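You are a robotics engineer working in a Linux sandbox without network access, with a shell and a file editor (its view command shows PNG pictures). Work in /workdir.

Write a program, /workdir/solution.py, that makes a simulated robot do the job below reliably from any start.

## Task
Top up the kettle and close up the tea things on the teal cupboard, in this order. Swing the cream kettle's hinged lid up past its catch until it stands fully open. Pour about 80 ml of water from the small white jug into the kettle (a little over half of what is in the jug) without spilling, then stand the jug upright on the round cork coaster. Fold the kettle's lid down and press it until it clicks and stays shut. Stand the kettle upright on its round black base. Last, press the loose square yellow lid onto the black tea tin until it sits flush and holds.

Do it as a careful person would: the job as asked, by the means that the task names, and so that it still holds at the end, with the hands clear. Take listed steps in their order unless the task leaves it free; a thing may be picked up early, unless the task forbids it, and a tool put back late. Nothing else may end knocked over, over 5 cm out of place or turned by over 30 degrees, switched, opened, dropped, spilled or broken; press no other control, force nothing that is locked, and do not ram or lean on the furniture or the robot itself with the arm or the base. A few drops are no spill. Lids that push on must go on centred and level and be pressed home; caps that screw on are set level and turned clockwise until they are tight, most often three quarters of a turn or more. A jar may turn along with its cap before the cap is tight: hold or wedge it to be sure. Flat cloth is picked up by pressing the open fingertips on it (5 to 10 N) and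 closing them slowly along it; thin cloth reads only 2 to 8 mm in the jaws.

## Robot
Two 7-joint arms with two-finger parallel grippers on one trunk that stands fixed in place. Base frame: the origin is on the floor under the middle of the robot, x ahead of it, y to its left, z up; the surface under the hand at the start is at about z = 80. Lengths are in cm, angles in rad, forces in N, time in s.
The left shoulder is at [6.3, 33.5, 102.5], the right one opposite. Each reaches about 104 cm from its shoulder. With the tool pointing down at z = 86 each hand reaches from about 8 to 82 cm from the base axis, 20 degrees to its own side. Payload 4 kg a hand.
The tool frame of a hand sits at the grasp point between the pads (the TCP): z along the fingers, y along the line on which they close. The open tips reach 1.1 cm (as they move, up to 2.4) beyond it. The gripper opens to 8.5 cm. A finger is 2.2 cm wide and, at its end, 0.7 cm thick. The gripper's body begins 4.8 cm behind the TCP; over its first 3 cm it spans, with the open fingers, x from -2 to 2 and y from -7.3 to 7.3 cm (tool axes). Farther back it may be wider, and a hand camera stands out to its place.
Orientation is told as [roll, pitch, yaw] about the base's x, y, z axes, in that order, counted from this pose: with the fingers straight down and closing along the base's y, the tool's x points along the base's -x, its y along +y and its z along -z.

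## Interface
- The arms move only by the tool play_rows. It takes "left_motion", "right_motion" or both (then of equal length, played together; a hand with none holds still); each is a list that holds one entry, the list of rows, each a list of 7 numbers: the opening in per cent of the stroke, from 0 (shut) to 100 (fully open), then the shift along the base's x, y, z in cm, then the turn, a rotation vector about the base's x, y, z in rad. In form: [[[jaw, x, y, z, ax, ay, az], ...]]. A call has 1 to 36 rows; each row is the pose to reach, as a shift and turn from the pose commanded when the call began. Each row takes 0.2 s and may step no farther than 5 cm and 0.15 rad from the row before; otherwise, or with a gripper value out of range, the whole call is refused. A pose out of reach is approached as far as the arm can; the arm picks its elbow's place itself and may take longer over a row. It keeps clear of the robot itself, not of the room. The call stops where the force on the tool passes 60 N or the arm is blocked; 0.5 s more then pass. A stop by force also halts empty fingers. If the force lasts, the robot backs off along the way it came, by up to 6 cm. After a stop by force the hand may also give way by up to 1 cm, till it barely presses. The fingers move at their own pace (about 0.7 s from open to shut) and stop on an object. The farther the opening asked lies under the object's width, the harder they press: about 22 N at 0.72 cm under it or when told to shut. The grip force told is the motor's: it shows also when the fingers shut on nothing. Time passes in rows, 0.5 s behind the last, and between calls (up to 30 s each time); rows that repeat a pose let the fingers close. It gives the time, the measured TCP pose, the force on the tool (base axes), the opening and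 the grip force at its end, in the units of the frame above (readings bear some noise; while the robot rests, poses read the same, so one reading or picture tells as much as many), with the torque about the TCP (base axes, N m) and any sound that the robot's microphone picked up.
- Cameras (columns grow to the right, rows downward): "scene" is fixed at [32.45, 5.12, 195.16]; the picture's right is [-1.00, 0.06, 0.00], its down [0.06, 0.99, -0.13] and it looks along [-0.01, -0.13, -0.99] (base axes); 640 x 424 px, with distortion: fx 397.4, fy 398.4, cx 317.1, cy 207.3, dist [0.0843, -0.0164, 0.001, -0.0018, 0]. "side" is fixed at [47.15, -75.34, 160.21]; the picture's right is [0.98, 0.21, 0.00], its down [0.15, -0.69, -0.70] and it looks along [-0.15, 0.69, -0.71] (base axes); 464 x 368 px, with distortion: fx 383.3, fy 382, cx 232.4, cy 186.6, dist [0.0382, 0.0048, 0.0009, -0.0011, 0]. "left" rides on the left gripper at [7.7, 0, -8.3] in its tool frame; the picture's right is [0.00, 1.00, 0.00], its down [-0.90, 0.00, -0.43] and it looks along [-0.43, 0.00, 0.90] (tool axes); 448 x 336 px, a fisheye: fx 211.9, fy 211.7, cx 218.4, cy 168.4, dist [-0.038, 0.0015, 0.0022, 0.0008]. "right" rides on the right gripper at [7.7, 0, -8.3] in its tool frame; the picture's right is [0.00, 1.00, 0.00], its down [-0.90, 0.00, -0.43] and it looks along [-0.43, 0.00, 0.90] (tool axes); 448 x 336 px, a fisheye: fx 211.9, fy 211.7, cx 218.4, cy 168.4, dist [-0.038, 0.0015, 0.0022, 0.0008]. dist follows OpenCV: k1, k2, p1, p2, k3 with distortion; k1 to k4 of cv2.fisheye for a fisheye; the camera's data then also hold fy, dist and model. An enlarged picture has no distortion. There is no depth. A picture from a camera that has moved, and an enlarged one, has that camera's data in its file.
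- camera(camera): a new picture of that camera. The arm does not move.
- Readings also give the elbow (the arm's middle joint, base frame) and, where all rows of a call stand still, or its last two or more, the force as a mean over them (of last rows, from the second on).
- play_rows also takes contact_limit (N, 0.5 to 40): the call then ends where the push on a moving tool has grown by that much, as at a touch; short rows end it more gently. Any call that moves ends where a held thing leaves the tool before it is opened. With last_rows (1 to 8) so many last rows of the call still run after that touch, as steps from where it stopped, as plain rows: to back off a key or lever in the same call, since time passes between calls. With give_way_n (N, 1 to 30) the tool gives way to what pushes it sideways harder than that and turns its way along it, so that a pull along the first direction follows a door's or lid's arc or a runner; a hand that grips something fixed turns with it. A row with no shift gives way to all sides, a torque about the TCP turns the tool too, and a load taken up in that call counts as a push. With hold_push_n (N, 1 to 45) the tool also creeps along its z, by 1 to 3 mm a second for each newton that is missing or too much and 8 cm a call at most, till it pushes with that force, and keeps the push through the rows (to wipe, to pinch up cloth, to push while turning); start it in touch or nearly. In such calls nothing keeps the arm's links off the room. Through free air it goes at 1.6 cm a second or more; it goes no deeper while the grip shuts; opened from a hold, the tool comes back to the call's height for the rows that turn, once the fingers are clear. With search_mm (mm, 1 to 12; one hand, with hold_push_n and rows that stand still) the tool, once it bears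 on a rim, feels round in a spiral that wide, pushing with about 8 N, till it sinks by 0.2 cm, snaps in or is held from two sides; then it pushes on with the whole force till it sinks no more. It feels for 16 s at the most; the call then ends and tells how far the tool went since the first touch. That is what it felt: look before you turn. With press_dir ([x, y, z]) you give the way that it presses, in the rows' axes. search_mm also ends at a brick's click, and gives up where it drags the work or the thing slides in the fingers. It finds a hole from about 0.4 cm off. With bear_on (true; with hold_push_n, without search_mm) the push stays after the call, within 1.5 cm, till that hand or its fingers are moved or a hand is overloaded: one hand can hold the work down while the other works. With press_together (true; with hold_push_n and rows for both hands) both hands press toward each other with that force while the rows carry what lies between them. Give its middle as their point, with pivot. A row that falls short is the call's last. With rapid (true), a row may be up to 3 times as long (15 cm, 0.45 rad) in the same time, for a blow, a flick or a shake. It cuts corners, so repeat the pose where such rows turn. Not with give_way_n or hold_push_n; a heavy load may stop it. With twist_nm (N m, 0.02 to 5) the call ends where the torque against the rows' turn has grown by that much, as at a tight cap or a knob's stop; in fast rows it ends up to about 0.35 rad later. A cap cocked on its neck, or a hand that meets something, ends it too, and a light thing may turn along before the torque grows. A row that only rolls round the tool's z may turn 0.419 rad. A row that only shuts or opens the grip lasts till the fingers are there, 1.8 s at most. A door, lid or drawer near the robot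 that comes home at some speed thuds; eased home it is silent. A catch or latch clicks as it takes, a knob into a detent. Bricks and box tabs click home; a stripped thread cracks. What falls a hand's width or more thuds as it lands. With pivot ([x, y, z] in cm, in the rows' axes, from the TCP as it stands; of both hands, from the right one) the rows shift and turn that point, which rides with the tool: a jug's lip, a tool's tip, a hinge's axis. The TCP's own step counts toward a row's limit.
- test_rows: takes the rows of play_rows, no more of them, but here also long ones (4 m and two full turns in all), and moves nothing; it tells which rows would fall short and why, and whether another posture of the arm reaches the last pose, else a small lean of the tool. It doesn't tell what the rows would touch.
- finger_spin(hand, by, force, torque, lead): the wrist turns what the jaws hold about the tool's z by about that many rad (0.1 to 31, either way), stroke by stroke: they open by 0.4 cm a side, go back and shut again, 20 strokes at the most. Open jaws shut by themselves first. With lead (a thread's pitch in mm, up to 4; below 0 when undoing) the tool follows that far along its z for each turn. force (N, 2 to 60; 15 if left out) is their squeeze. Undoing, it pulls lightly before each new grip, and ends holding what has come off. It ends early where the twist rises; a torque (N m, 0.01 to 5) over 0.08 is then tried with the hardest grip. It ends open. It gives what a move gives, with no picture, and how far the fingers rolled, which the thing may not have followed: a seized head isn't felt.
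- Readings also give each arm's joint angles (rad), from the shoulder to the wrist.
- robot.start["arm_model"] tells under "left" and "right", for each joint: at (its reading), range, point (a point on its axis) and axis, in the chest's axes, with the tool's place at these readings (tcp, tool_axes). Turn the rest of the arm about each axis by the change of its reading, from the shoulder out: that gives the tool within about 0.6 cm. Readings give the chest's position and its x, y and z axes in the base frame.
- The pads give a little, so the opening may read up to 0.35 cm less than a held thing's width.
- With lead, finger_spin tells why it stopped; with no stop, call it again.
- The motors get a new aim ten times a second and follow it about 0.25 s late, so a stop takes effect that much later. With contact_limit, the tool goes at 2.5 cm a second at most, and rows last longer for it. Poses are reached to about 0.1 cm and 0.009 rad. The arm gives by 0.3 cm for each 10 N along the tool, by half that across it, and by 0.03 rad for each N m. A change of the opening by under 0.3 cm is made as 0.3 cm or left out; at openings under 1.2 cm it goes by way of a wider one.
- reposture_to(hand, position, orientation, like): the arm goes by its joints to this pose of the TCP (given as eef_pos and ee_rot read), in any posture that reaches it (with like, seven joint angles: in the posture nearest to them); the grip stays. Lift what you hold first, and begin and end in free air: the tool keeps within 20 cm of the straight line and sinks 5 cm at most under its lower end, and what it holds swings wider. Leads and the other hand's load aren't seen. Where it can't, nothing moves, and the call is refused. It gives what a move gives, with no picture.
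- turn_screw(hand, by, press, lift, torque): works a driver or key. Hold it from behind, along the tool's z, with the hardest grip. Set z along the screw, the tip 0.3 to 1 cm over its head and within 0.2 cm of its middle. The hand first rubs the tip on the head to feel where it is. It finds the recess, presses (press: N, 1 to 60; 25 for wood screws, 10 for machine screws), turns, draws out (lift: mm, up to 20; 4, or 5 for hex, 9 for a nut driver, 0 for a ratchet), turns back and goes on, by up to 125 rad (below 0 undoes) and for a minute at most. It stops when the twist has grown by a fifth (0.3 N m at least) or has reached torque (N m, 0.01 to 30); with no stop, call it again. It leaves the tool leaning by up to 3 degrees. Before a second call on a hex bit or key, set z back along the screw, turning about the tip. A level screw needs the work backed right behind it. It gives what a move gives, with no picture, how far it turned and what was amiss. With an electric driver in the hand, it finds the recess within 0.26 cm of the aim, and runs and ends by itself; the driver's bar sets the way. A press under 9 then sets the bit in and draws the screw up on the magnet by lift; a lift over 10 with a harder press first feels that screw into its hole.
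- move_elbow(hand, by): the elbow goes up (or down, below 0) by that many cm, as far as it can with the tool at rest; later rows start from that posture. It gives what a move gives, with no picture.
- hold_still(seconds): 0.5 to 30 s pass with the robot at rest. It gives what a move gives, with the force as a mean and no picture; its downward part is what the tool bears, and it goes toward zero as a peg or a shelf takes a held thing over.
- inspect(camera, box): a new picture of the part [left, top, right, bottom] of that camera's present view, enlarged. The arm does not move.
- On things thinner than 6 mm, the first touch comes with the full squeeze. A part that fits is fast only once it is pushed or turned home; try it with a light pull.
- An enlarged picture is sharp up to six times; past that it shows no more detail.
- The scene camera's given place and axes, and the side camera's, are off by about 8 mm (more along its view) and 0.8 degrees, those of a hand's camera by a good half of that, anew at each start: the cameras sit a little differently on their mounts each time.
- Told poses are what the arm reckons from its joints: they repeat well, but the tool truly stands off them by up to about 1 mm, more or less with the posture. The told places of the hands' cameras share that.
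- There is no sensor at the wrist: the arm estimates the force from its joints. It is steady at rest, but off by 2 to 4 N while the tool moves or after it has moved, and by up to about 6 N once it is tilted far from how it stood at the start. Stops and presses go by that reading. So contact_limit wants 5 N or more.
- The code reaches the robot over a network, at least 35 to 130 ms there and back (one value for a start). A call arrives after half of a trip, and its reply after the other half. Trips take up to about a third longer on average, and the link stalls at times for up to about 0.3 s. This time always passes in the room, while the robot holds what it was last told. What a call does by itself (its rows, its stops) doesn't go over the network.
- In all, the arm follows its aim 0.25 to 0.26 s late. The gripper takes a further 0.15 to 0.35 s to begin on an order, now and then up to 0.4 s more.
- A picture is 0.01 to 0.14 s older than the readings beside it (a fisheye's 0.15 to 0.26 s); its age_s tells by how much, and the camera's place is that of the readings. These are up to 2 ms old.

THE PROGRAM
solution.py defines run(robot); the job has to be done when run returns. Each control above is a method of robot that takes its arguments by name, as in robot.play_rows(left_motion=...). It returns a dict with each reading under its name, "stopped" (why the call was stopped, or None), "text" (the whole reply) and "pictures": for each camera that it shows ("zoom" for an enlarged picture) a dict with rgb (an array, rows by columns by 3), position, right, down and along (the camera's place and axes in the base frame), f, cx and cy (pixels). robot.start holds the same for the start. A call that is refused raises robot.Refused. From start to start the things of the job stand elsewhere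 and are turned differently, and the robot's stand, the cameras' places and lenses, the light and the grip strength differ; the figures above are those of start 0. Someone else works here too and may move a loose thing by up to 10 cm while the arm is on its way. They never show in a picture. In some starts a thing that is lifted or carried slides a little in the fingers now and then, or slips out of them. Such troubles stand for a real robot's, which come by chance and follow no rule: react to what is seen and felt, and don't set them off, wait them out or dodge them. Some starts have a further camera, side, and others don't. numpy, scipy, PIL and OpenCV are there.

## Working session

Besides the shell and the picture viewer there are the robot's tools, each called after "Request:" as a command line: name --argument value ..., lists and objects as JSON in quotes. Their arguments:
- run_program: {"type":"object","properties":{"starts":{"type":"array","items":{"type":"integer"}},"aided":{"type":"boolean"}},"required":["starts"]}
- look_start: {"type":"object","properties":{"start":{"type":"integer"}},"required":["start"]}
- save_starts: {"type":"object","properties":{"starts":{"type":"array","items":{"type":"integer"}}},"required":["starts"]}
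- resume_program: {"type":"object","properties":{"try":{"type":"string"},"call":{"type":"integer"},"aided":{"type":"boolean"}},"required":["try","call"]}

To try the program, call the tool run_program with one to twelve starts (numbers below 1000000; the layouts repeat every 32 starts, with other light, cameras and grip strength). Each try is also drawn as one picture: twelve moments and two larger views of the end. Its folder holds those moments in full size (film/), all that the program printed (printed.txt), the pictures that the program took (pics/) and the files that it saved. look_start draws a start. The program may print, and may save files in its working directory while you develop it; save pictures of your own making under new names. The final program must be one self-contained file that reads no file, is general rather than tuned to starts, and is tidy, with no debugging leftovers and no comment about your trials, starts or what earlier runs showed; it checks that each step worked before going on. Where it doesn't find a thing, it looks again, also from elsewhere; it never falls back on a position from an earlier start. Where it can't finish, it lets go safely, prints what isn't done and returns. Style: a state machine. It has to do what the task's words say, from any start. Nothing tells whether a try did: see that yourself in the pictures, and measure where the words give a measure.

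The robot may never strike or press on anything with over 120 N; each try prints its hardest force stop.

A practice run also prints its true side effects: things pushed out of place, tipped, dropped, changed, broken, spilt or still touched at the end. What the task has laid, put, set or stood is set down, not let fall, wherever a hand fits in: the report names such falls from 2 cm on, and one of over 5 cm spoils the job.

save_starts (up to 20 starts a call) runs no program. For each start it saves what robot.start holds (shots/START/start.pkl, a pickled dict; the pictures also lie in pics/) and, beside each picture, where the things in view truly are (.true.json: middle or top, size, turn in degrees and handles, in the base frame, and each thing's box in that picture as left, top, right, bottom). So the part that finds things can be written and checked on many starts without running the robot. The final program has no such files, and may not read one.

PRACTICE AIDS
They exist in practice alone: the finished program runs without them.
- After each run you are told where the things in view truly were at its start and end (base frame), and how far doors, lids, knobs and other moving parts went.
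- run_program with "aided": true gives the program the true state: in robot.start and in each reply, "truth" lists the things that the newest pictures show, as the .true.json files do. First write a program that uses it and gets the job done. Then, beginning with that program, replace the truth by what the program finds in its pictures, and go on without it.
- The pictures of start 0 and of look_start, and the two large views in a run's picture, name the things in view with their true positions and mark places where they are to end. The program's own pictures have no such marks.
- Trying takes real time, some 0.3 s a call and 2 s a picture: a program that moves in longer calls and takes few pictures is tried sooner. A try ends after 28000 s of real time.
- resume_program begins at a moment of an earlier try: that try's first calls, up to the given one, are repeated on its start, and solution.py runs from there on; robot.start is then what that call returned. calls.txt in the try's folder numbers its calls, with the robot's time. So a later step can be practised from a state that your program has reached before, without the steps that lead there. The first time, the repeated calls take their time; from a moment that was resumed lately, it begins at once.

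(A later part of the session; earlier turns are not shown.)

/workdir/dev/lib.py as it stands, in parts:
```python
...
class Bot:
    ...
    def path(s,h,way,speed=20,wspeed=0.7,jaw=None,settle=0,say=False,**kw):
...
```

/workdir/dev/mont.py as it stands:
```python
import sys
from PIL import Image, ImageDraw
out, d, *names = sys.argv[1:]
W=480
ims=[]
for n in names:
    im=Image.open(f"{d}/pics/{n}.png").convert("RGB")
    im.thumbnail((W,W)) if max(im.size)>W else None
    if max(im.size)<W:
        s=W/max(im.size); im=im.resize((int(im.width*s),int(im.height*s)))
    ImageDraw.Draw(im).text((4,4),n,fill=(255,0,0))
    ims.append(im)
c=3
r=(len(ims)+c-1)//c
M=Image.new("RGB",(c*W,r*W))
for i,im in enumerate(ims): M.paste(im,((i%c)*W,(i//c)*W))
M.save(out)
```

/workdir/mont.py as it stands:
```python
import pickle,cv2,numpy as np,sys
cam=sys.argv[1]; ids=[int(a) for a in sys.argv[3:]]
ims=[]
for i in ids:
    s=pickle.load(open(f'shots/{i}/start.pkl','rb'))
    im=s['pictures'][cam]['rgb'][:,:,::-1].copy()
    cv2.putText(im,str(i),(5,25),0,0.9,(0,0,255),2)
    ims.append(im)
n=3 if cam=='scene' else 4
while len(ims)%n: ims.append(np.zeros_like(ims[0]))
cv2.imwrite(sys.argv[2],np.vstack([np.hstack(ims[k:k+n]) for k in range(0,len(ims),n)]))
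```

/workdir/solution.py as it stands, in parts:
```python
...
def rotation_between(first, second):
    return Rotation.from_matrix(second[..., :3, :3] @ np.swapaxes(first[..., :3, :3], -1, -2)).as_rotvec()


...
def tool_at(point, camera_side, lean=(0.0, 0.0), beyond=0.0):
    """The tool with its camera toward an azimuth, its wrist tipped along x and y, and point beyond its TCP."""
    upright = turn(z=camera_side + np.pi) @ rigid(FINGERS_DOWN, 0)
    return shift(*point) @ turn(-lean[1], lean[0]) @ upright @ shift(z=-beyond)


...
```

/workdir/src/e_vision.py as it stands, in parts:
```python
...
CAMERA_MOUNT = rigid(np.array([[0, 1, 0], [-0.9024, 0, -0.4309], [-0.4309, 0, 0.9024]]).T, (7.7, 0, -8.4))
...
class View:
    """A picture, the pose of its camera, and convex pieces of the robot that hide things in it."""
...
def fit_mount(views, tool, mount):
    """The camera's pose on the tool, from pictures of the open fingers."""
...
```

View /workdir/v/m.png

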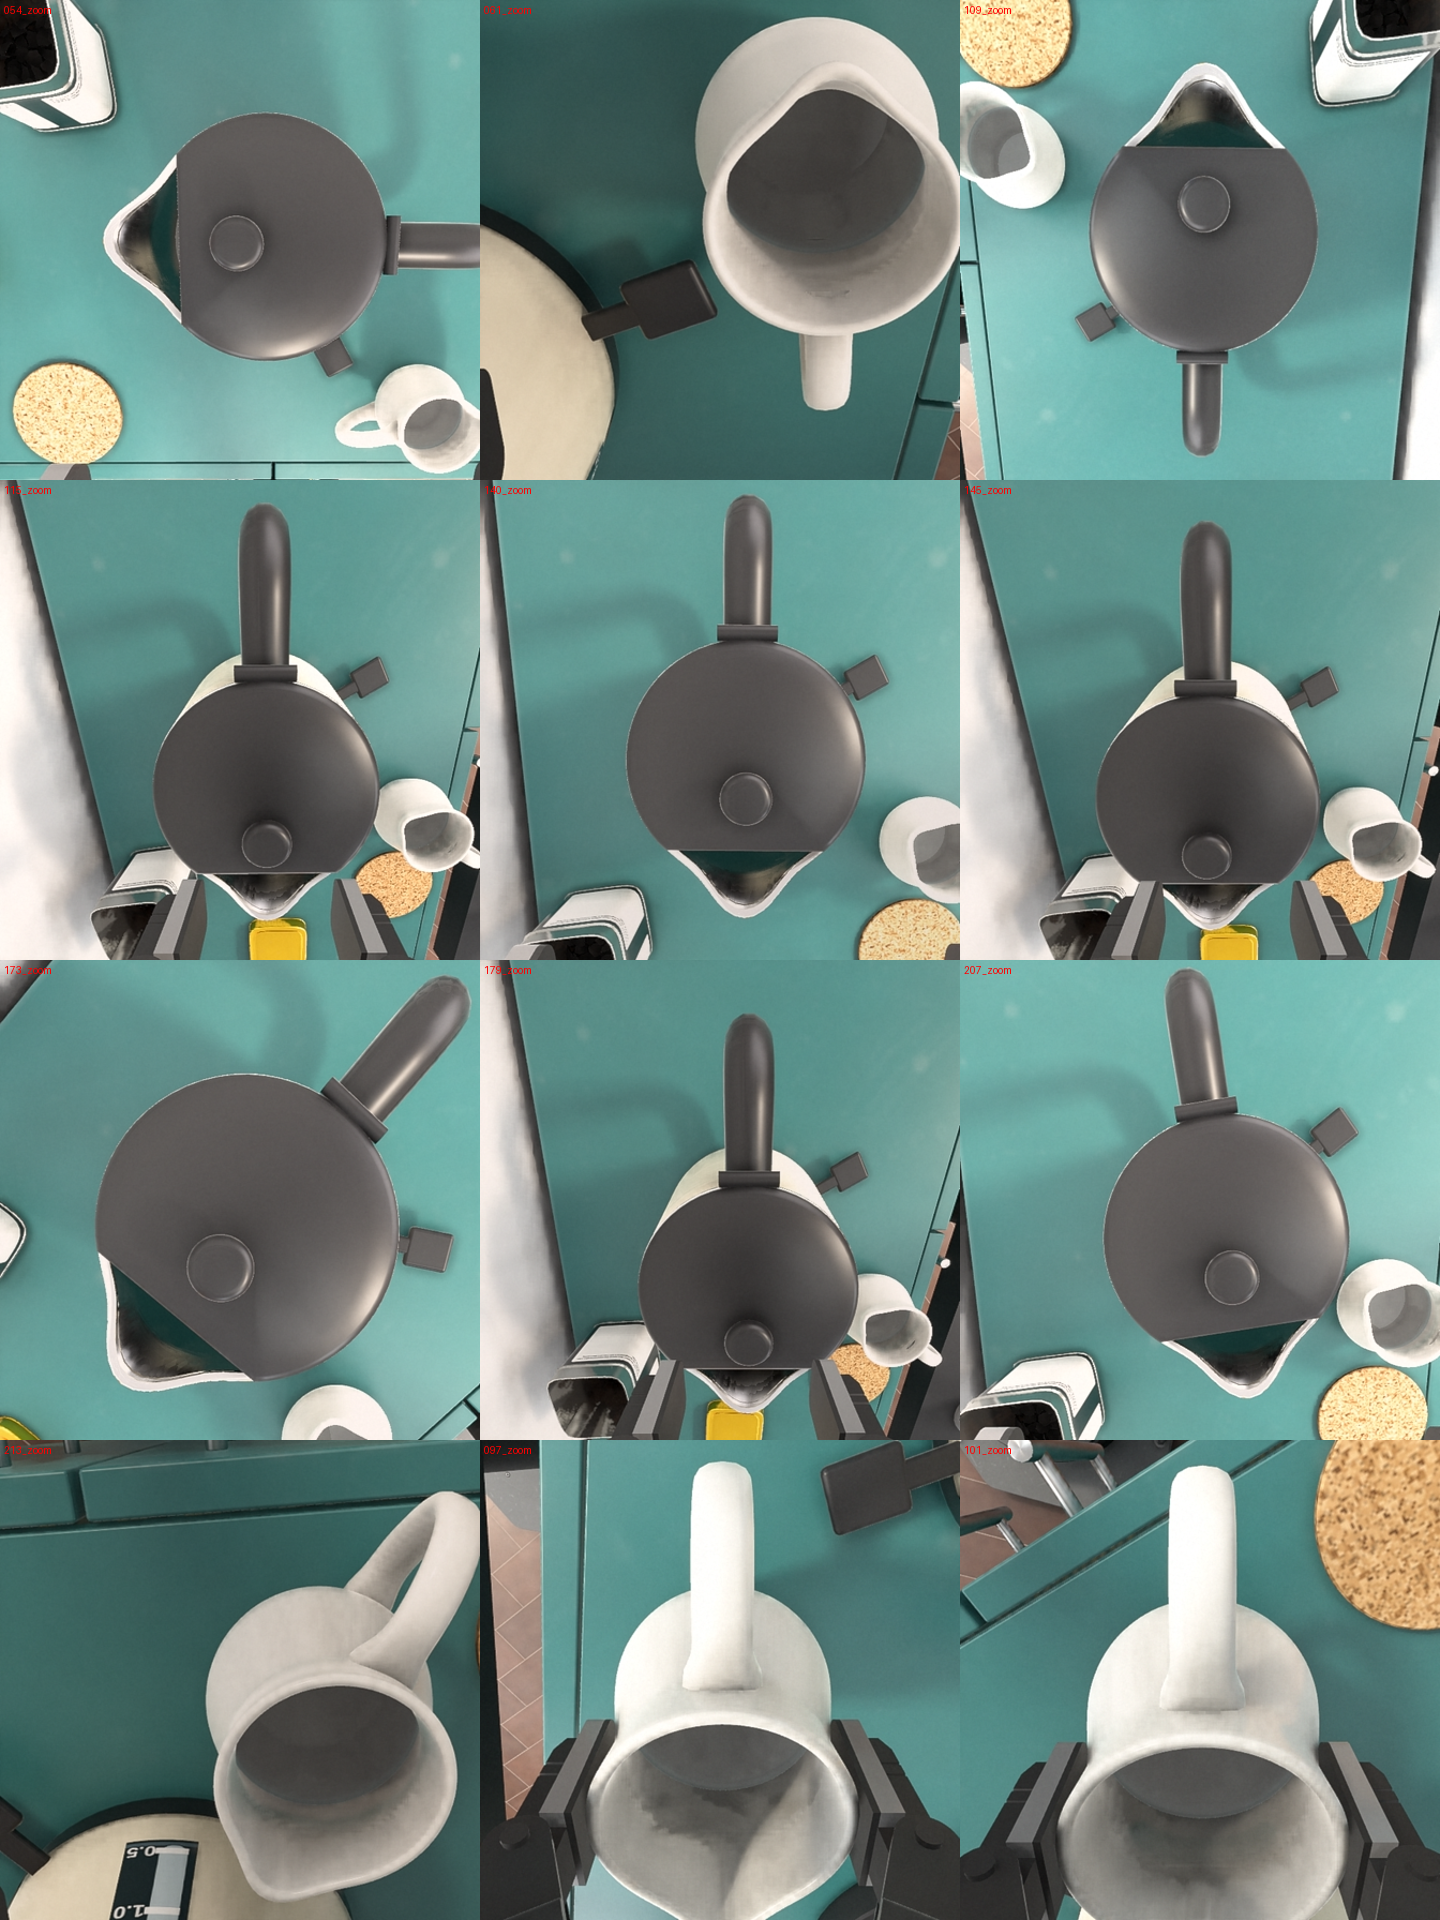

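View /workdir/v/m2.png

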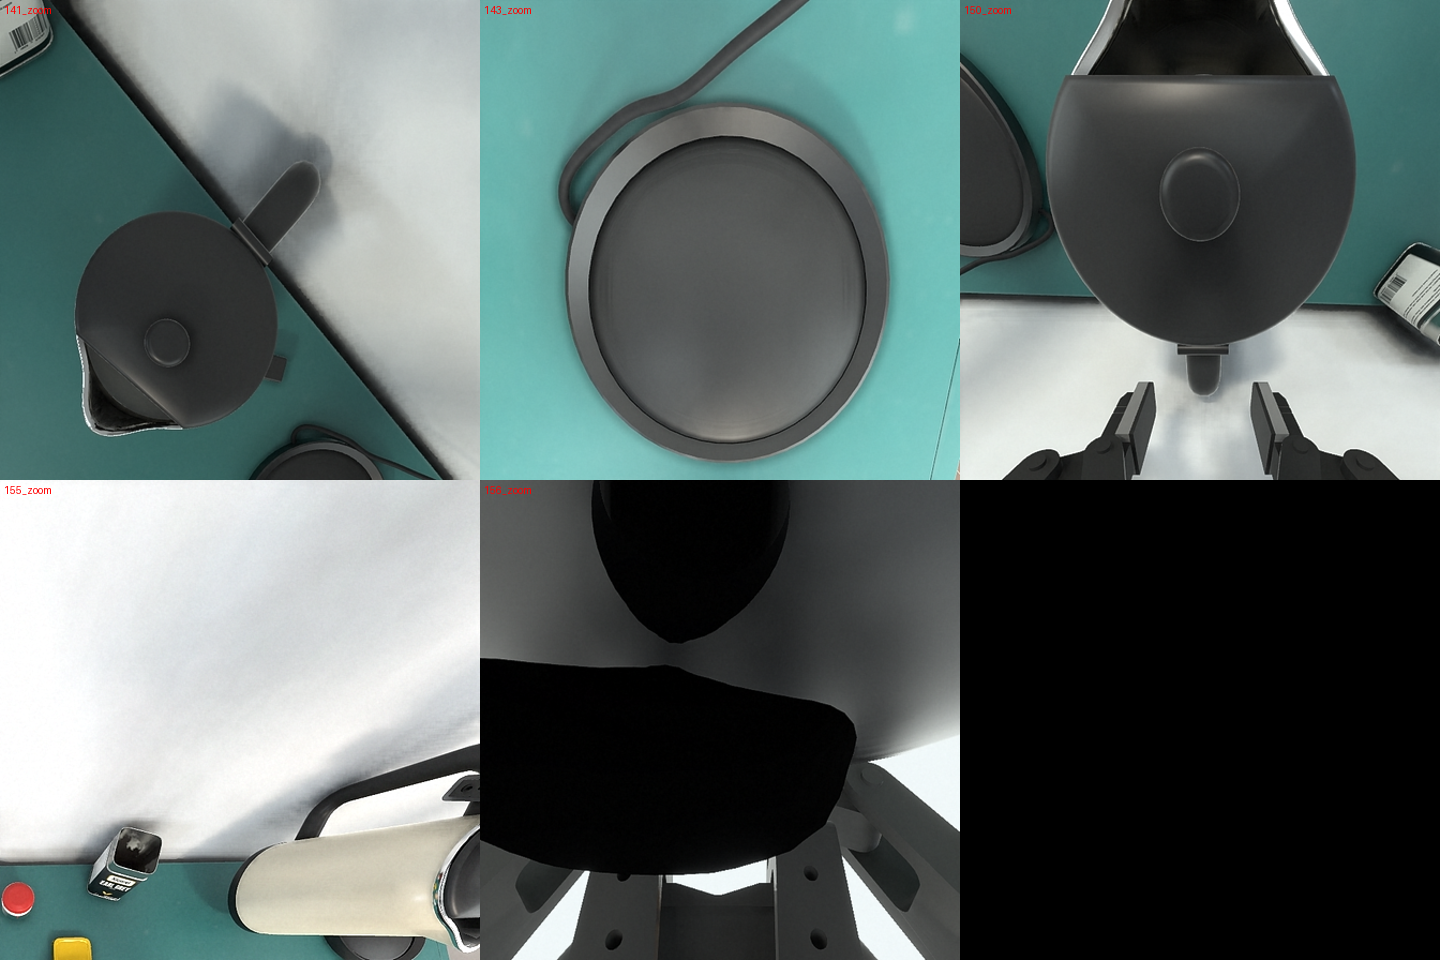

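```bash
cd /workdir; ls dev; grep -n "def fit_mount" -B32 -A40 src/e_vision.py; cat runs/058_start246/pics/006_zoom.json; python dev/mont.py v/m.png runs/058_start246 006_zoom 007_zoom 014_zoom 015_zoom 030_zoom 032_zoom; sed -n 1,19p src/c_options.py; sed -n 66,140p src/c_options.py
```

```text
__pycache__
aided.py
aided_old.py
base178.py
basetest.py
cal.py
cord.py
dbg1.py
dbg2.py
dbg3.py
dbg4.py
dirs.py
ed.py
fake.py
fit.py
go.sh
ikfit.py
lib.py
lidrep.py
meas.py
mont.py
pl.sh
plan_test.py
plan_test2.py
plan_test3.py
plough.py
prof.py
r_go.py
r_lid.py
r_lid2.py
r_plan.py
r_pour.py
r_test.py
regress.py
run_aided.py
shove.py
show.py
spy.py
stats1.py
sum.sh
t_meas.py
t_mount.py
t_one.py
t_over.py
t_shape.py
t_stock.py
vt.py
x1.py
x10.py
x11.py
x12.py
x2.py
x3.py
x4.py
x5.py
x6.py
x7.py
x8.py
x9.py
yawtest.py
316-    creases &= (np.linalg.norm(offsets, axis=-1) < radius) & view.frames(pixels)
317-    boxes = cv2.connectedComponentsWithStats(creases.astype(np.uint8))[2][1:]
318-    return 0.1 * np.hypot(boxes[:, 2], boxes[:, 3]).max(initial=0)
319-
320-
321-def cylinders_over(spots, taken):
322-    """Cylinders that cover the spots taken by unknown things, which count as about as high as they are wide."""
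323-    depths, cylinders = 0.5 * cv2.distanceTransform(taken.astype(np.uint8), cv2.DIST_L2, 3), []
324-    while depths.max() > 0.6 and len(cylinders) < 16:
325-        depth, spot = depths.max(), spots[np.unravel_index(depths.argmax(), depths.shape)]
326-        cylinders.append((*spot[:2], depth + 1.3, 0, min(2 * depth, 6)))
327-        depths[np.linalg.norm(spots - spot, axis=-1) < depth + 0.8] = 0
328-    return cylinders
329-
330-
331-def locate_held(views, shape, guess, tool, swivel, rock, passes=3):
332-    """Fit a thing that may have slid along the pads, swivelled between them and rocked, by about those angles.
333-
334-    One that has slid far is followed in further passes.
335-    """
336-    leeway = np.array([0.5, 0.2, 0.5, rock, swivel, rock])
337-    poses = moved(guess, tool, np.random.default_rng(0).normal(size=(5000, 6)) * leeway)
338-    scores = sum(view.contrast(view.outline(shape, guess), poses, 0.3) for view in views)
339-    found = max((fit(views, shape, guess, tool, leeway, (), start, (0.4, 0.3, 0.2, 0.12))
340-                 for start in [guess, *poses[np.argsort(-scores)[:8]]]), key=merit)
341-    if passes > 1 and apart(found.pose, guess)[0] > 0.4:
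342-        further = locate_held(views, shape, found.pose, tool, swivel, rock, passes - 1)
343-        if further.support > found.support + 0.04:
344-            return further
345-    return found
346-
347-
348:def fit_mount(views, tool, mount):
349-    """The camera's pose on the tool, from pictures of the open fingers."""
350-    camera, start = tool @ mount, tool
351-    for spans in ([(2.0, 0.1), (2.0, 0.1), (2.4, 0.8)], [(0.1, 0.05), (0.1, 0.05), (3.0, 0.05)]):
352-        start, _ = best_pose(views, PADS, start, moved(start, tool, grid(*spans, STILL, STILL, STILL)), 0.1)
353-    seen = fit(views, PADS, tool, camera, [0.5] * 3 + [0.008] * 3, (), start, (0.25, 0.15, 0.08, 0.04, 0.03, 0.03), 1.0)
354-    return inverse(seen.pose) @ camera if seen.support > 0.4 else mount
355-
356-
{"position": [40.16, 41.98, 127.27], "right": [-0.0013, -1.0, 0.0028], "down": [-0.9945, 0.001, -0.105], "along": [0.105, -0.0029, -0.9945], "f": 606.7, "cx": 548.9, "cy": -34.2, "age_s": 0.172}# ----------------------------------------------------------------------------- ways of doing each step

HINGE, KNOB, KNOB_TOP, LID_SWING = (6.1, 0, 19.9), (-1.35, 0, 22.25), 22.75, np.radians(82)
KETTLE_TOE, KETTLE_HANG, KETTLE_LIFT = (-7.3, 0, 0), np.radians(33), 3.5
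JUG_LIP, POUR_END = (-3.95, 0, 10), np.radians(80)
STAND_OFF = 9.0


def backed(pose, distance=STAND_OFF):
    return pose @ shift(z=-distance)


def knob_pose(swing, camera_side, leans, sideways):
    """The tool on the knob of the lid at that angle, in the kettle's frame."""
    part = swing / LID_SWING
    lean = (leans[0] + part * (leans[1] - leans[0]), sideways * (0.35 + 0.65 * part))
    return tool_at(apply(turn(y=swing, about=HINGE), KNOB), camera_side, lean, beyond=1.55 + 0.3 * abs(sideways))



def pour_options(kettle, hold, heights=(4.0, 5.5, 7.0)):
    for side, off, height in product(circle(24), (0.5, 2.0), heights):
        mouth = kettle @ shift(-off, 0, 19.7) @ turn(z=side)
        tilts = np.linspace(0, POUR_END, 9)
        poses = [pouring_jug(mouth, tilt, height) @ hold for tilt in np.r_[tilts, tilts[-2::-1]]]
        yield Option(poses, 0.6 * (height - 4.0) + 0.5 * off, (mouth, height))


def rocking(kettle, hold, hanging=None, hang=KETTLE_HANG, drag=0.0, swing=0.0):
    """The tool while it rocks the kettle over its toe to the angle at which it hangs, dragging and swinging it.

    A kettle that leans is righted on the way, and its handle may swivel between the pads from hold to hanging.
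    """
    righted = standing(*kettle[:2, 3], yaw_of(kettle), kettle[2, 3])
    return [blend(kettle, righted, part) @ turn(z=swing * max(0, 1.2 * part - 0.2), about=KETTLE_TOE)
            @ shift(drag * part) @ turn(y=-part * hang, about=KETTLE_TOE)
            @ (hold if hanging is None else blend(hold, hanging, part))
            for part in np.linspace(0, 1, 7)]


def kettle_take_options(kettle):
    """Take the kettle by its handle, rock it over and lift it. On the bare top it may be dragged and swung too."""
    drags, swings = ((0, 5, 10), (0, -0.5, 0.5)) if kettle[2, 3] < TABLE + 0.5 else ((0,), (0,))
    for (hold, cost), drag, swing in product(KETTLE_HOLDS, drags, swings):
        rock = rocking(kettle, hold, drag=drag, swing=swing)
        poses = [backed(rock[0], 6)] + rock + [shift(z=KETTLE_LIFT) @ rock[-1]]
        yield Option(poses, cost + 0.1 * abs(drag - 5) + 2 * abs(swing), (kettle, hold))


def kettle_put_options(hold, hang, stands):
    """Lower the hanging kettle onto its toe and rock it down."""
    for (stand, cost), swivel in product(stands, (0, -0.25, 0.25)):
        rock = rocking(stand, hold @ turn(y=swivel), hold, hang)[::-1]
        poses = [shift(z=TABLE + KETTLE_LIFT - stand[2, 3]) @ rock[0]] + rock + [backed(rock[-1], 4)]
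        yield Option(poses, cost + 12 * abs(swivel), (stand, swivel))


def sliding(start, goal, long_way, lead):
    """The kettle's poses as it slides from start to goal. With lead, it turns earlier or later than it moves."""
    angle = yaw_of(goal @ inverse(start))
    angle -= long_way * np.sign(angle) * 2 * np.pi
    parts = np.linspace(0, 1, 13)
    moved, turned = (np.clip(parts * (1 + abs(lead)) - max(0, sign * lead), 0, 1) for sign in (1, -1))
    return np.array([shift(*move * (goal[:3, 3] - start[:3, 3])) @ start @ turn(z=part * angle)
                     for move, part in zip(moved, turned)])


def look_options(point, distance, slants):
    """Have a point in front of the camera and clear of the fingers, seen at one of the slants from straight above."""
    for (slant, cost), toward, side in product(slants, circle(8), circle(8)):
        if slant or not toward:
            sight = tool_at(point, side, slant * np.array([np.cos(toward), np.sin(toward)]))
            for off in (0.0, 0.2):
                yield Option([sight @ shift(z=-distance) @ turn(y=off) @ shift(-7.7, 0, 8.4)], cost + off)


def overview_options(hand, outward):
    """High over the cupboard, the camera on the far side and looking down."""
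    for x, camera in product((38, 34), (0, -0.4, 0.4)):
        yield Option([tool_at((x, SIDES[hand] * outward, 116), camera, (-0.55, 0))], abs(camera) + (38 - x) / 8)
```

View /workdir/v/m.png

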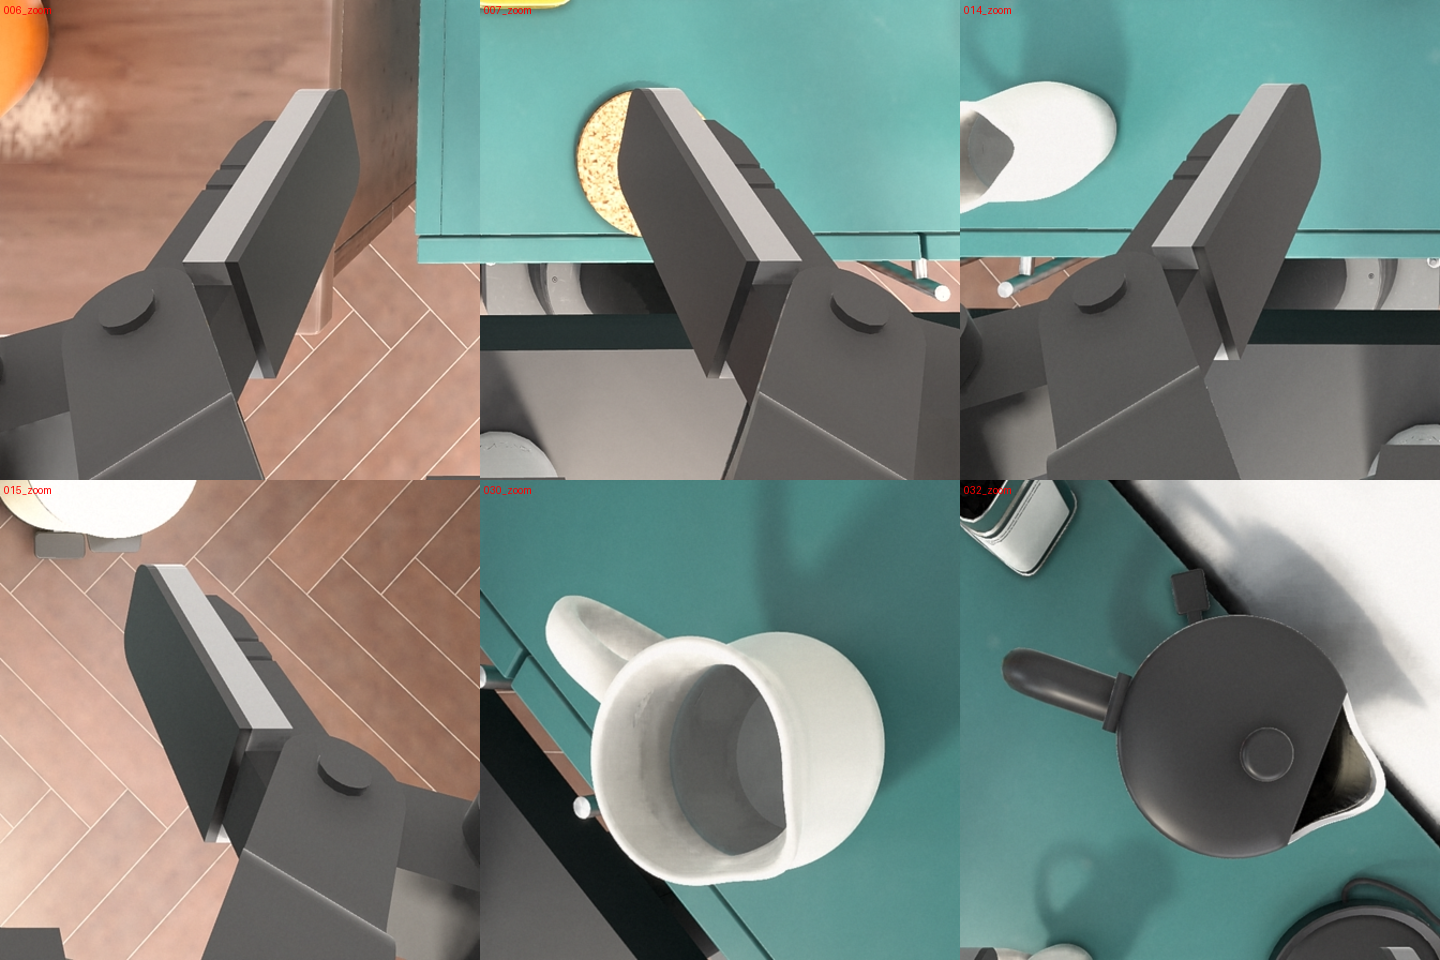

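```bash
cd /workdir; cat dev/t_mount.py; sed -n 1,40p dev/lib.py; grep -n "^PADS\|^PAD_BOXES\|^CAMERA_MOUNT" -A3 src/*.py; grep -n "^def fit(" -A42 src/e_vision.py;  grep -n "^def best_pose" -A14 src/e_vision.py; grep -n "^def merit" -A5 src/e_vision.py; grep -n "^def grid" -A6 src/e_vision.py; grep -n "^class View" -A32 src/e_vision.py; nproc
cat > dev/mt2.py <<'E'
import sys, json, glob, numpy as np, cv2
sys.path.insert(0,'/workdir')
from solution import *
from multiprocessing import Pool
def load(f):
    d=json.load(open(f[:-4]+'.json')); d['rgb']=cv2.imread(f)[:,:,::-1].copy(); return d
def one(job):
    run,k=job
    fs=sorted(glob.glob(run+'/pics/*_zoom.png'))[2*k:2*k+2]
    pics=[load(f) for f in fs]
    tool=tool_at((38,42*(1-2*k),116),0,(-0.55,0))
    views=[View(p,tool@CAMERA_MOUNT) for p in pics]
    m=fit_mount(views,tool,CAMERA_MOUNT)
    return run,k,np.round(m[:3,3]-CAMERA_MOUNT[:3,3],2),np.round(np.degrees(rotation_between(CAMERA_MOUNT,m)),2)
if __name__=='__main__':
    with Pool() as p:
        for r in p.map(one,[(r,k) for r in sorted(glob.glob('runs/058_*')) for k in (0,1)]): print(*r)
E
time OMP_NUM_THREADS=1 python dev/mt2.py
```

```text
exec(open('/workdir/dev/vt.py').read())
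M={}; ims=[]
for d in sorted(glob.glob('/workdir/runs/02[013]_*')):
    Ls=[ld(f) for f in sorted(glob.glob(d+'/pic*finger.pkl'))]
    for h in SIDES:
        l=[L for L in Ls if L['cam']==h]; tool=l[0]['tools'][h]; t=time.time()
        m=fit_mount([View(L['pic'],tool@CAMERA_MOUNT) for L in l],tool,CAMERA_MOUNT); M[os.path.basename(d),h]=m
        e=inverse(CAMERA_MOUNT)@m; v=[View(L['pic'],tool@m) for L in l]
        F=fit(v,PADS,tool,tool@m,np.zeros(6),reaches=(.03,))
        print(d[-11:],h[0],e[:3,3],np.degrees(rotation_between(np.eye(4),e)),'%.2f %d %.1fs'%(F.support,F.count,time.time()-t))
        ims+=[draw(L,w,[(apply(tool,w.outline(PADS,tool)[0]),(0,255,255))],300) for L,w in zip(l,v)]
pickle.dump(M,open('/workdir/v/mounts.pkl','wb')); sheet(ims[:12],6)
import numpy as np, time, pickle, cv2, os
from scipy.spatial.transform import Rotation as Rot
np.set_printoptions(precision=3,suppress=True,linewidth=200)
R0=np.diag([-1.,1.,-1.])
def rv(v): return Rot.from_rotvec(np.asarray(v,float)).as_matrix()
def logr(R): return Rot.from_matrix(R).as_rotvec()
def Rz(a): return rv([0,0,a])
def Ry(a): return rv([0,a,0])
def Rx(a): return rv([a,0,0])
def A(*a): return np.array(a,float)
def unit(v): return np.asarray(v,float)/np.linalg.norm(v)
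D=np.deg2rad
CAM_P=A(7.7,0,-8.3)
class Cam:
    def __init__(s,p):
        s.p=np.array(p['position'],float); s.R=np.array([p['right'],p['down'],p['along']],float).T
        u,_,vt=np.linalg.svd(s.R); s.R=u@vt
        s.f=np.array([p['f'],p.get('fy',p['f'])]); s.c=np.array([p['cx'],p['cy']]); s.dist=p.get('dist'); s.model=p.get('model'); s.rgb=p.get('rgb')
    def proj(s,X):
        q=(np.asarray(X,float)-s.p)@s.R
        if s.model=='fisheye':
            r=np.hypot(q[...,0],q[...,1])+1e-12; t=np.arctan2(r,q[...,2]); k=s.dist; t2=t*t
            n=q[...,:2]*(t*(1+t2*(k[0]+t2*(k[1]+t2*(k[2]+t2*k[3]))))/r)[...,None]
        else:
            n=q[...,:2]/q[...,2:]
            if s.dist is not None:
                k=s.dist; x,y=n[...,0],n[...,1]; r2=x*x+y*y; g=1+r2*(k[0]+r2*(k[1]+r2*k[4]))
                n=np.stack([x*g+2*k[2]*x*y+k[3]*(r2+2*x*x),y*g+k[2]*(r2+2*y*y)+2*k[3]*x*y],-1)
        return n*s.f+s.c
    def ray(s,uv):
        n=(np.asarray(uv,float)-s.c)/s.f
        if s.model=='fisheye':
            d=np.linalg.norm(n,axis=-1)+1e-12; t=d.copy(); k=s.dist
            for _ in range(10):
                t2=t*t; t=d/(1+t2*(k[0]+t2*(k[1]+t2*(k[2]+t2*k[3]))))
            q=np.concatenate([n*(np.sin(t)/d)[...,None],np.cos(t)[...,None]],-1)
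        else:
            if s.dist is not None:
                n=cv2.undistortPoints(n.reshape(-1,1,2),np.eye(3),np.array(s.dist)).reshape(n.shape)
            q=np.concatenate([n,np.ones(n.shape[:-1]+(1,))],-1); q/=np.linalg.norm(q,axis=-1,keepdims=True)
src/e_vision.py:69:PADS = [solid([[(x, side * 4.73 + y, z) for y, z in np.r_[
src/e_vision.py-70-    np.linspace((0.255, -2.5), (0.255, 0.2), 20), np.linspace((-0.255, 0.2), (-0.255, -2.5), 20),
src/e_vision.py-71-    np.linspace((-0.2, -2.57), (0.2, -2.57), 8)]] for x in (1.099, 1.1)], LIGHT) for side in (-1, 1)]
src/e_vision.py-72-
--
src/e_vision.py:100:CAMERA_MOUNT = rigid(np.array([[0, 1, 0], [-0.9024, 0, -0.4309], [-0.4309, 0, 0.9024]]).T, (7.7, 0, -8.4))
src/e_vision.py:101:PAD_BOXES = ((90, 180, 170, 290), (265, 180, 345, 290))
src/e_vision.py-102-FISHEYE_RADIUS = 215
src/e_vision.py-103-
src/e_vision.py-104-
223:def fit(views, shape, guess, frame, leeway, others=(), start=None, reaches=(0.6, 0.35, 0.2, 0.12), weight=0.4):
224-    """Move a shape, by about its leeway along and round the axes of a frame, until its outline lies on edges."""
225-    pose = guess if start is None else start
226-    motion = inverse(frame) @ pose @ inverse(guess) @ frame
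227-    leeway = np.array(leeway) + 1e-9
228-    change = (np.r_[motion[:3, 3], rotation_between(np.eye(4), motion)] / leeway).clip(-9, 9)
229-    for reach in reaches:
230-        outlines = [(view, view.outline(shape, pose, others)) for view in views]
231-        found = [(view, outline[0], *view.edges(outline, pose, reach)) for view, outline in outlines if len(outline[0])]
232-        if not found:
233-            return Fit(pose, 0.0, 0)
234-        trust = np.concatenate([(strength / 0.2 - 0.3).clip(0, 1) for *_, strength in found])
235-        pixel_sizes = np.concatenate([np.linalg.norm(normals, axis=1) for *_, normals, _ in found])
236-        spread = np.hypot(reach / 2.5, 0.5 * pixel_sizes)
237-        for _ in range(5):
238-            poses = moved(guess, frame, (change + np.r_[np.zeros((1, 6)), 0.01 * np.eye(6)]) * leeway)
239-            errors = np.hstack([((view.project(apply(poses, points)) - pixels) * normals).sum(axis=-1)
240-                                for view, points, pixels, normals, _ in found]) / spread
241-            slopes, weights = (errors[1:] - errors[0]) / 0.01, weight * trust / (1 + errors[0] ** 2) ** 2
242-            weighted = slopes * weights
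243-            change = change - np.linalg.solve(weighted @ slopes.T + np.eye(6), weighted @ errors[0] + change)
244-        pose = moved(guess, frame, change * leeway)
245-    return Fit(pose, (trust * (abs(errors[0]) < 2)).mean(), len(trust))
246-
247-
248-def grid(*spans):
249-    """All combinations of six changes, each given as its extent to either side and its step."""
250-    values = [np.arange(-round(extent / step), round(extent / step) + 0.5) * step for extent, step in spans]
251-    return np.array(list(product(*values)))
252-
253-
254-def leeway_of(shape, pose, length, angle):
255-    """The frame in which a standing thing may be off, and by how much. One raised on another may lean too."""
256-    frame = shift(*apply(pose, (0, 0, shape[0].rings[..., 2].max())))
257-    raised, turns = pose[2, 3] > TABLE + 1, np.ptp(np.linalg.norm(shape[0].rings[-1], axis=1)) > 0.01
258-    return frame, np.array([length, length, raised * length / 4, raised * angle / 3, raised * angle / 3, turns * angle])
259-
260-
261-def locate(views, shape, guess, others):
262-    """Fit a thing that stands near a guess."""
263-    frame, leeway = leeway_of(shape, guess, 2.0, 0.3)
264-    start = guess
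265-    for width, changes in ((0.4, grid((2.4, 0.4), (2.4, 0.4), STILL, STILL, STILL, (leeway[5], 0.1))),
216:def best_pose(views, shape, guess, poses, width, others=()):
217-    """Of poses near a guess, the one whose outline stands out best, and how well it does."""
218-    outlines = [view.outline(shape, guess, others) for view in views]
219-    scores = sum(view.contrast(outline, poses, width) for view, outline in zip(views, outlines))
220-    return poses[scores.argmax()], scores.max() / (sum(len(outline[0]) for outline in outlines) + 20)
221-
222-
223-def fit(views, shape, guess, frame, leeway, others=(), start=None, reaches=(0.6, 0.35, 0.2, 0.12), weight=0.4):
224-    """Move a shape, by about its leeway along and round the axes of a frame, until its outline lies on edges."""
225-    pose = guess if start is None else start
226-    motion = inverse(frame) @ pose @ inverse(guess) @ frame
227-    leeway = np.array(leeway) + 1e-9
228-    change = (np.r_[motion[:3, 3], rotation_between(np.eye(4), motion)] / leeway).clip(-9, 9)
229-    for reach in reaches:
230-        outlines = [(view, view.outline(shape, pose, others)) for view in views]
287:def merit(found):
288-    return found.support * found.count ** 0.3
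289-
290-
291-def search(views, shape, spots, others, vacant):
292-    """Fit a thing that stands on a vacant place round one of the spots, turned any way."""
248:def grid(*spans):
249-    """All combinations of six changes, each given as its extent to either side and its step."""
250-    values = [np.arange(-round(extent / step), round(extent / step) + 0.5) * step for extent, step in spans]
251-    return np.array(list(product(*values)))
252-
253-
254-def leeway_of(shape, pose, length, angle):
105:class View:
106-    """A picture, the pose of its camera, and convex pieces of the robot that hide things in it."""
107-
108-    def __init__(self, picture, pose, blockers=()):
109-        self.pose, self.eye, self.blockers = pose, pose[:3, 3], [(piece, None) for piece in blockers]
110-        self.focal, self.centre = picture["f"], np.array([picture["cx"], picture["cy"]])
111-        self.fisheye = picture.get("dist")
112-        self.size = np.array(picture["rgb"].shape[1::-1])
113-        self.logs = cv2.GaussianBlur(np.log(picture["rgb"] + np.float32(12)), (0, 0), 0.8)
114-
115-    def project(self, points):
116-        local = (points - self.eye) @ self.pose[:3, :3]
117-        if self.fisheye is None:
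118-            return local[..., :2] / np.maximum(local[..., 2:], 1e-2) * self.focal + self.centre
119-        angle = np.arctan2(np.linalg.norm(local[..., :2], axis=-1), local[..., 2])[..., None]
120-        bent = angle * np.polyval(np.r_[self.fisheye[::-1], 1], angle ** 2)
121-        return unit(local[..., :2]) * bent * self.focal + self.centre
122-
123-    def colours(self, pixels):
124-        """The logarithms of the colours at a table of pixels."""
125-        return cv2.remap(self.logs, pixels.astype(np.float32), None, cv2.INTER_LINEAR, borderMode=cv2.BORDER_REPLICATE)
126-
127-    def cover(self, pixels, pieces):
128-        """The distance and the tone of the nearest piece at each pixel."""
129-        pieces = list(pieces) + self.blockers
130-        starts = np.cumsum([0] + [len(corners) for corners, _ in pieces])
131-        corners = np.vstack([corners for corners, _ in pieces])
132-        middles = np.add.reduceat(corners, starts[:-1]) / np.diff(starts)[:, None] - self.eye
133-        depths = np.linalg.norm(middles, axis=1)
134-        drawn = self.project(corners).clip(-9999, 9999).round().astype(np.int32)
135-        labels = np.full(self.size[::-1], len(pieces), np.int32)
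136-        for index in np.argsort(-depths):
137-            if middles[index] @ self.pose[:3, 2] > 1:
2
runs/058_start243 0 [ 0.16 -0.25  0.19] [ 0.29 -0.02 -0.34]
runs/058_start243 1 [ 0.19  0.15 -0.27] [-0.54 -0.27  0.3 ]
runs/058_start244 0 [ 0.38 -0.19 -0.55] [0.02 0.03 0.06]
runs/058_start244 1 [-0.04  0.18 -0.4 ] [0.13 0.11 0.77]
runs/058_start245 0 [-0.15  0.15  1.15] [ 0.06 -0.28  0.08]
runs/058_start245 1 [ 0.49 -0.21 -0.48] [ 0.07 -0.14  0.06]
runs/058_start246 0 [ 1.43  0.95 -0.9 ] [-0.12  0.11 -0.01]
runs/058_start246 1 [ 0.15  0.03 -0.05] [ 0.01  0.08 -0.03]
runs/058_start247 0 [0.22 0.03 0.58] [-0.14  0.08  0.21]
runs/058_start247 1 [0.27 0.33 0.19] [-0.15 -0.18 -0.31]
runs/058_start248 0 [ 0.24 -0.26  0.33] [ 0.5   0.21 -0.4 ]
runs/058_start248 1 [ 0.26 -0.24 -0.66] [ 0.08 -0.12  0.06]
runs/058_start249 0 [-0.28  0.21  0.29] [-0.03  0.27  0.54]
runs/058_start249 1 [0.17 0.12 0.09] [-0.24  0.05 -0.23]
runs/058_start250 0 [ 0.25  0.25 -0.31] [ 0.14  0.33 -0.13]
runs/058_start250 1 [-0.59 -0.01  1.14] [-0.23  0.22 -0.  ]
runs/058_start251 0 [-0.17 -0.05  0.5 ] [ 0.05 -0.16  0.21]
runs/058_start251 1 [ 0.67 -0.08 -0.21] [-0.16 -0.2   0.04]
runs/058_start252 0 [ 0.99 -0.13 -0.7 ] [-0.18  0.03  0.03]
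runs/058_start252 1 [ 0.98 -0.13 -0.7 ] [-0.18  0.06  0.03]
runs/058_start370 0 [-0.04  0.28  0.47] [-0.09 -0.04  0.16]
runs/058_start370 1 [0.47 0.17 0.24] [-0.17 -0.24 -0.17]
runs/058_start402 0 [-0.32  0.12 -0.01] [-0.22  0.11 -0.06]
runs/058_start402 1 [ 0.55 -0.16  0.44] [-0.05 -0.11  0.04]
real	0m2.210s
user	0m3.116s
sys	0m0.425s
```

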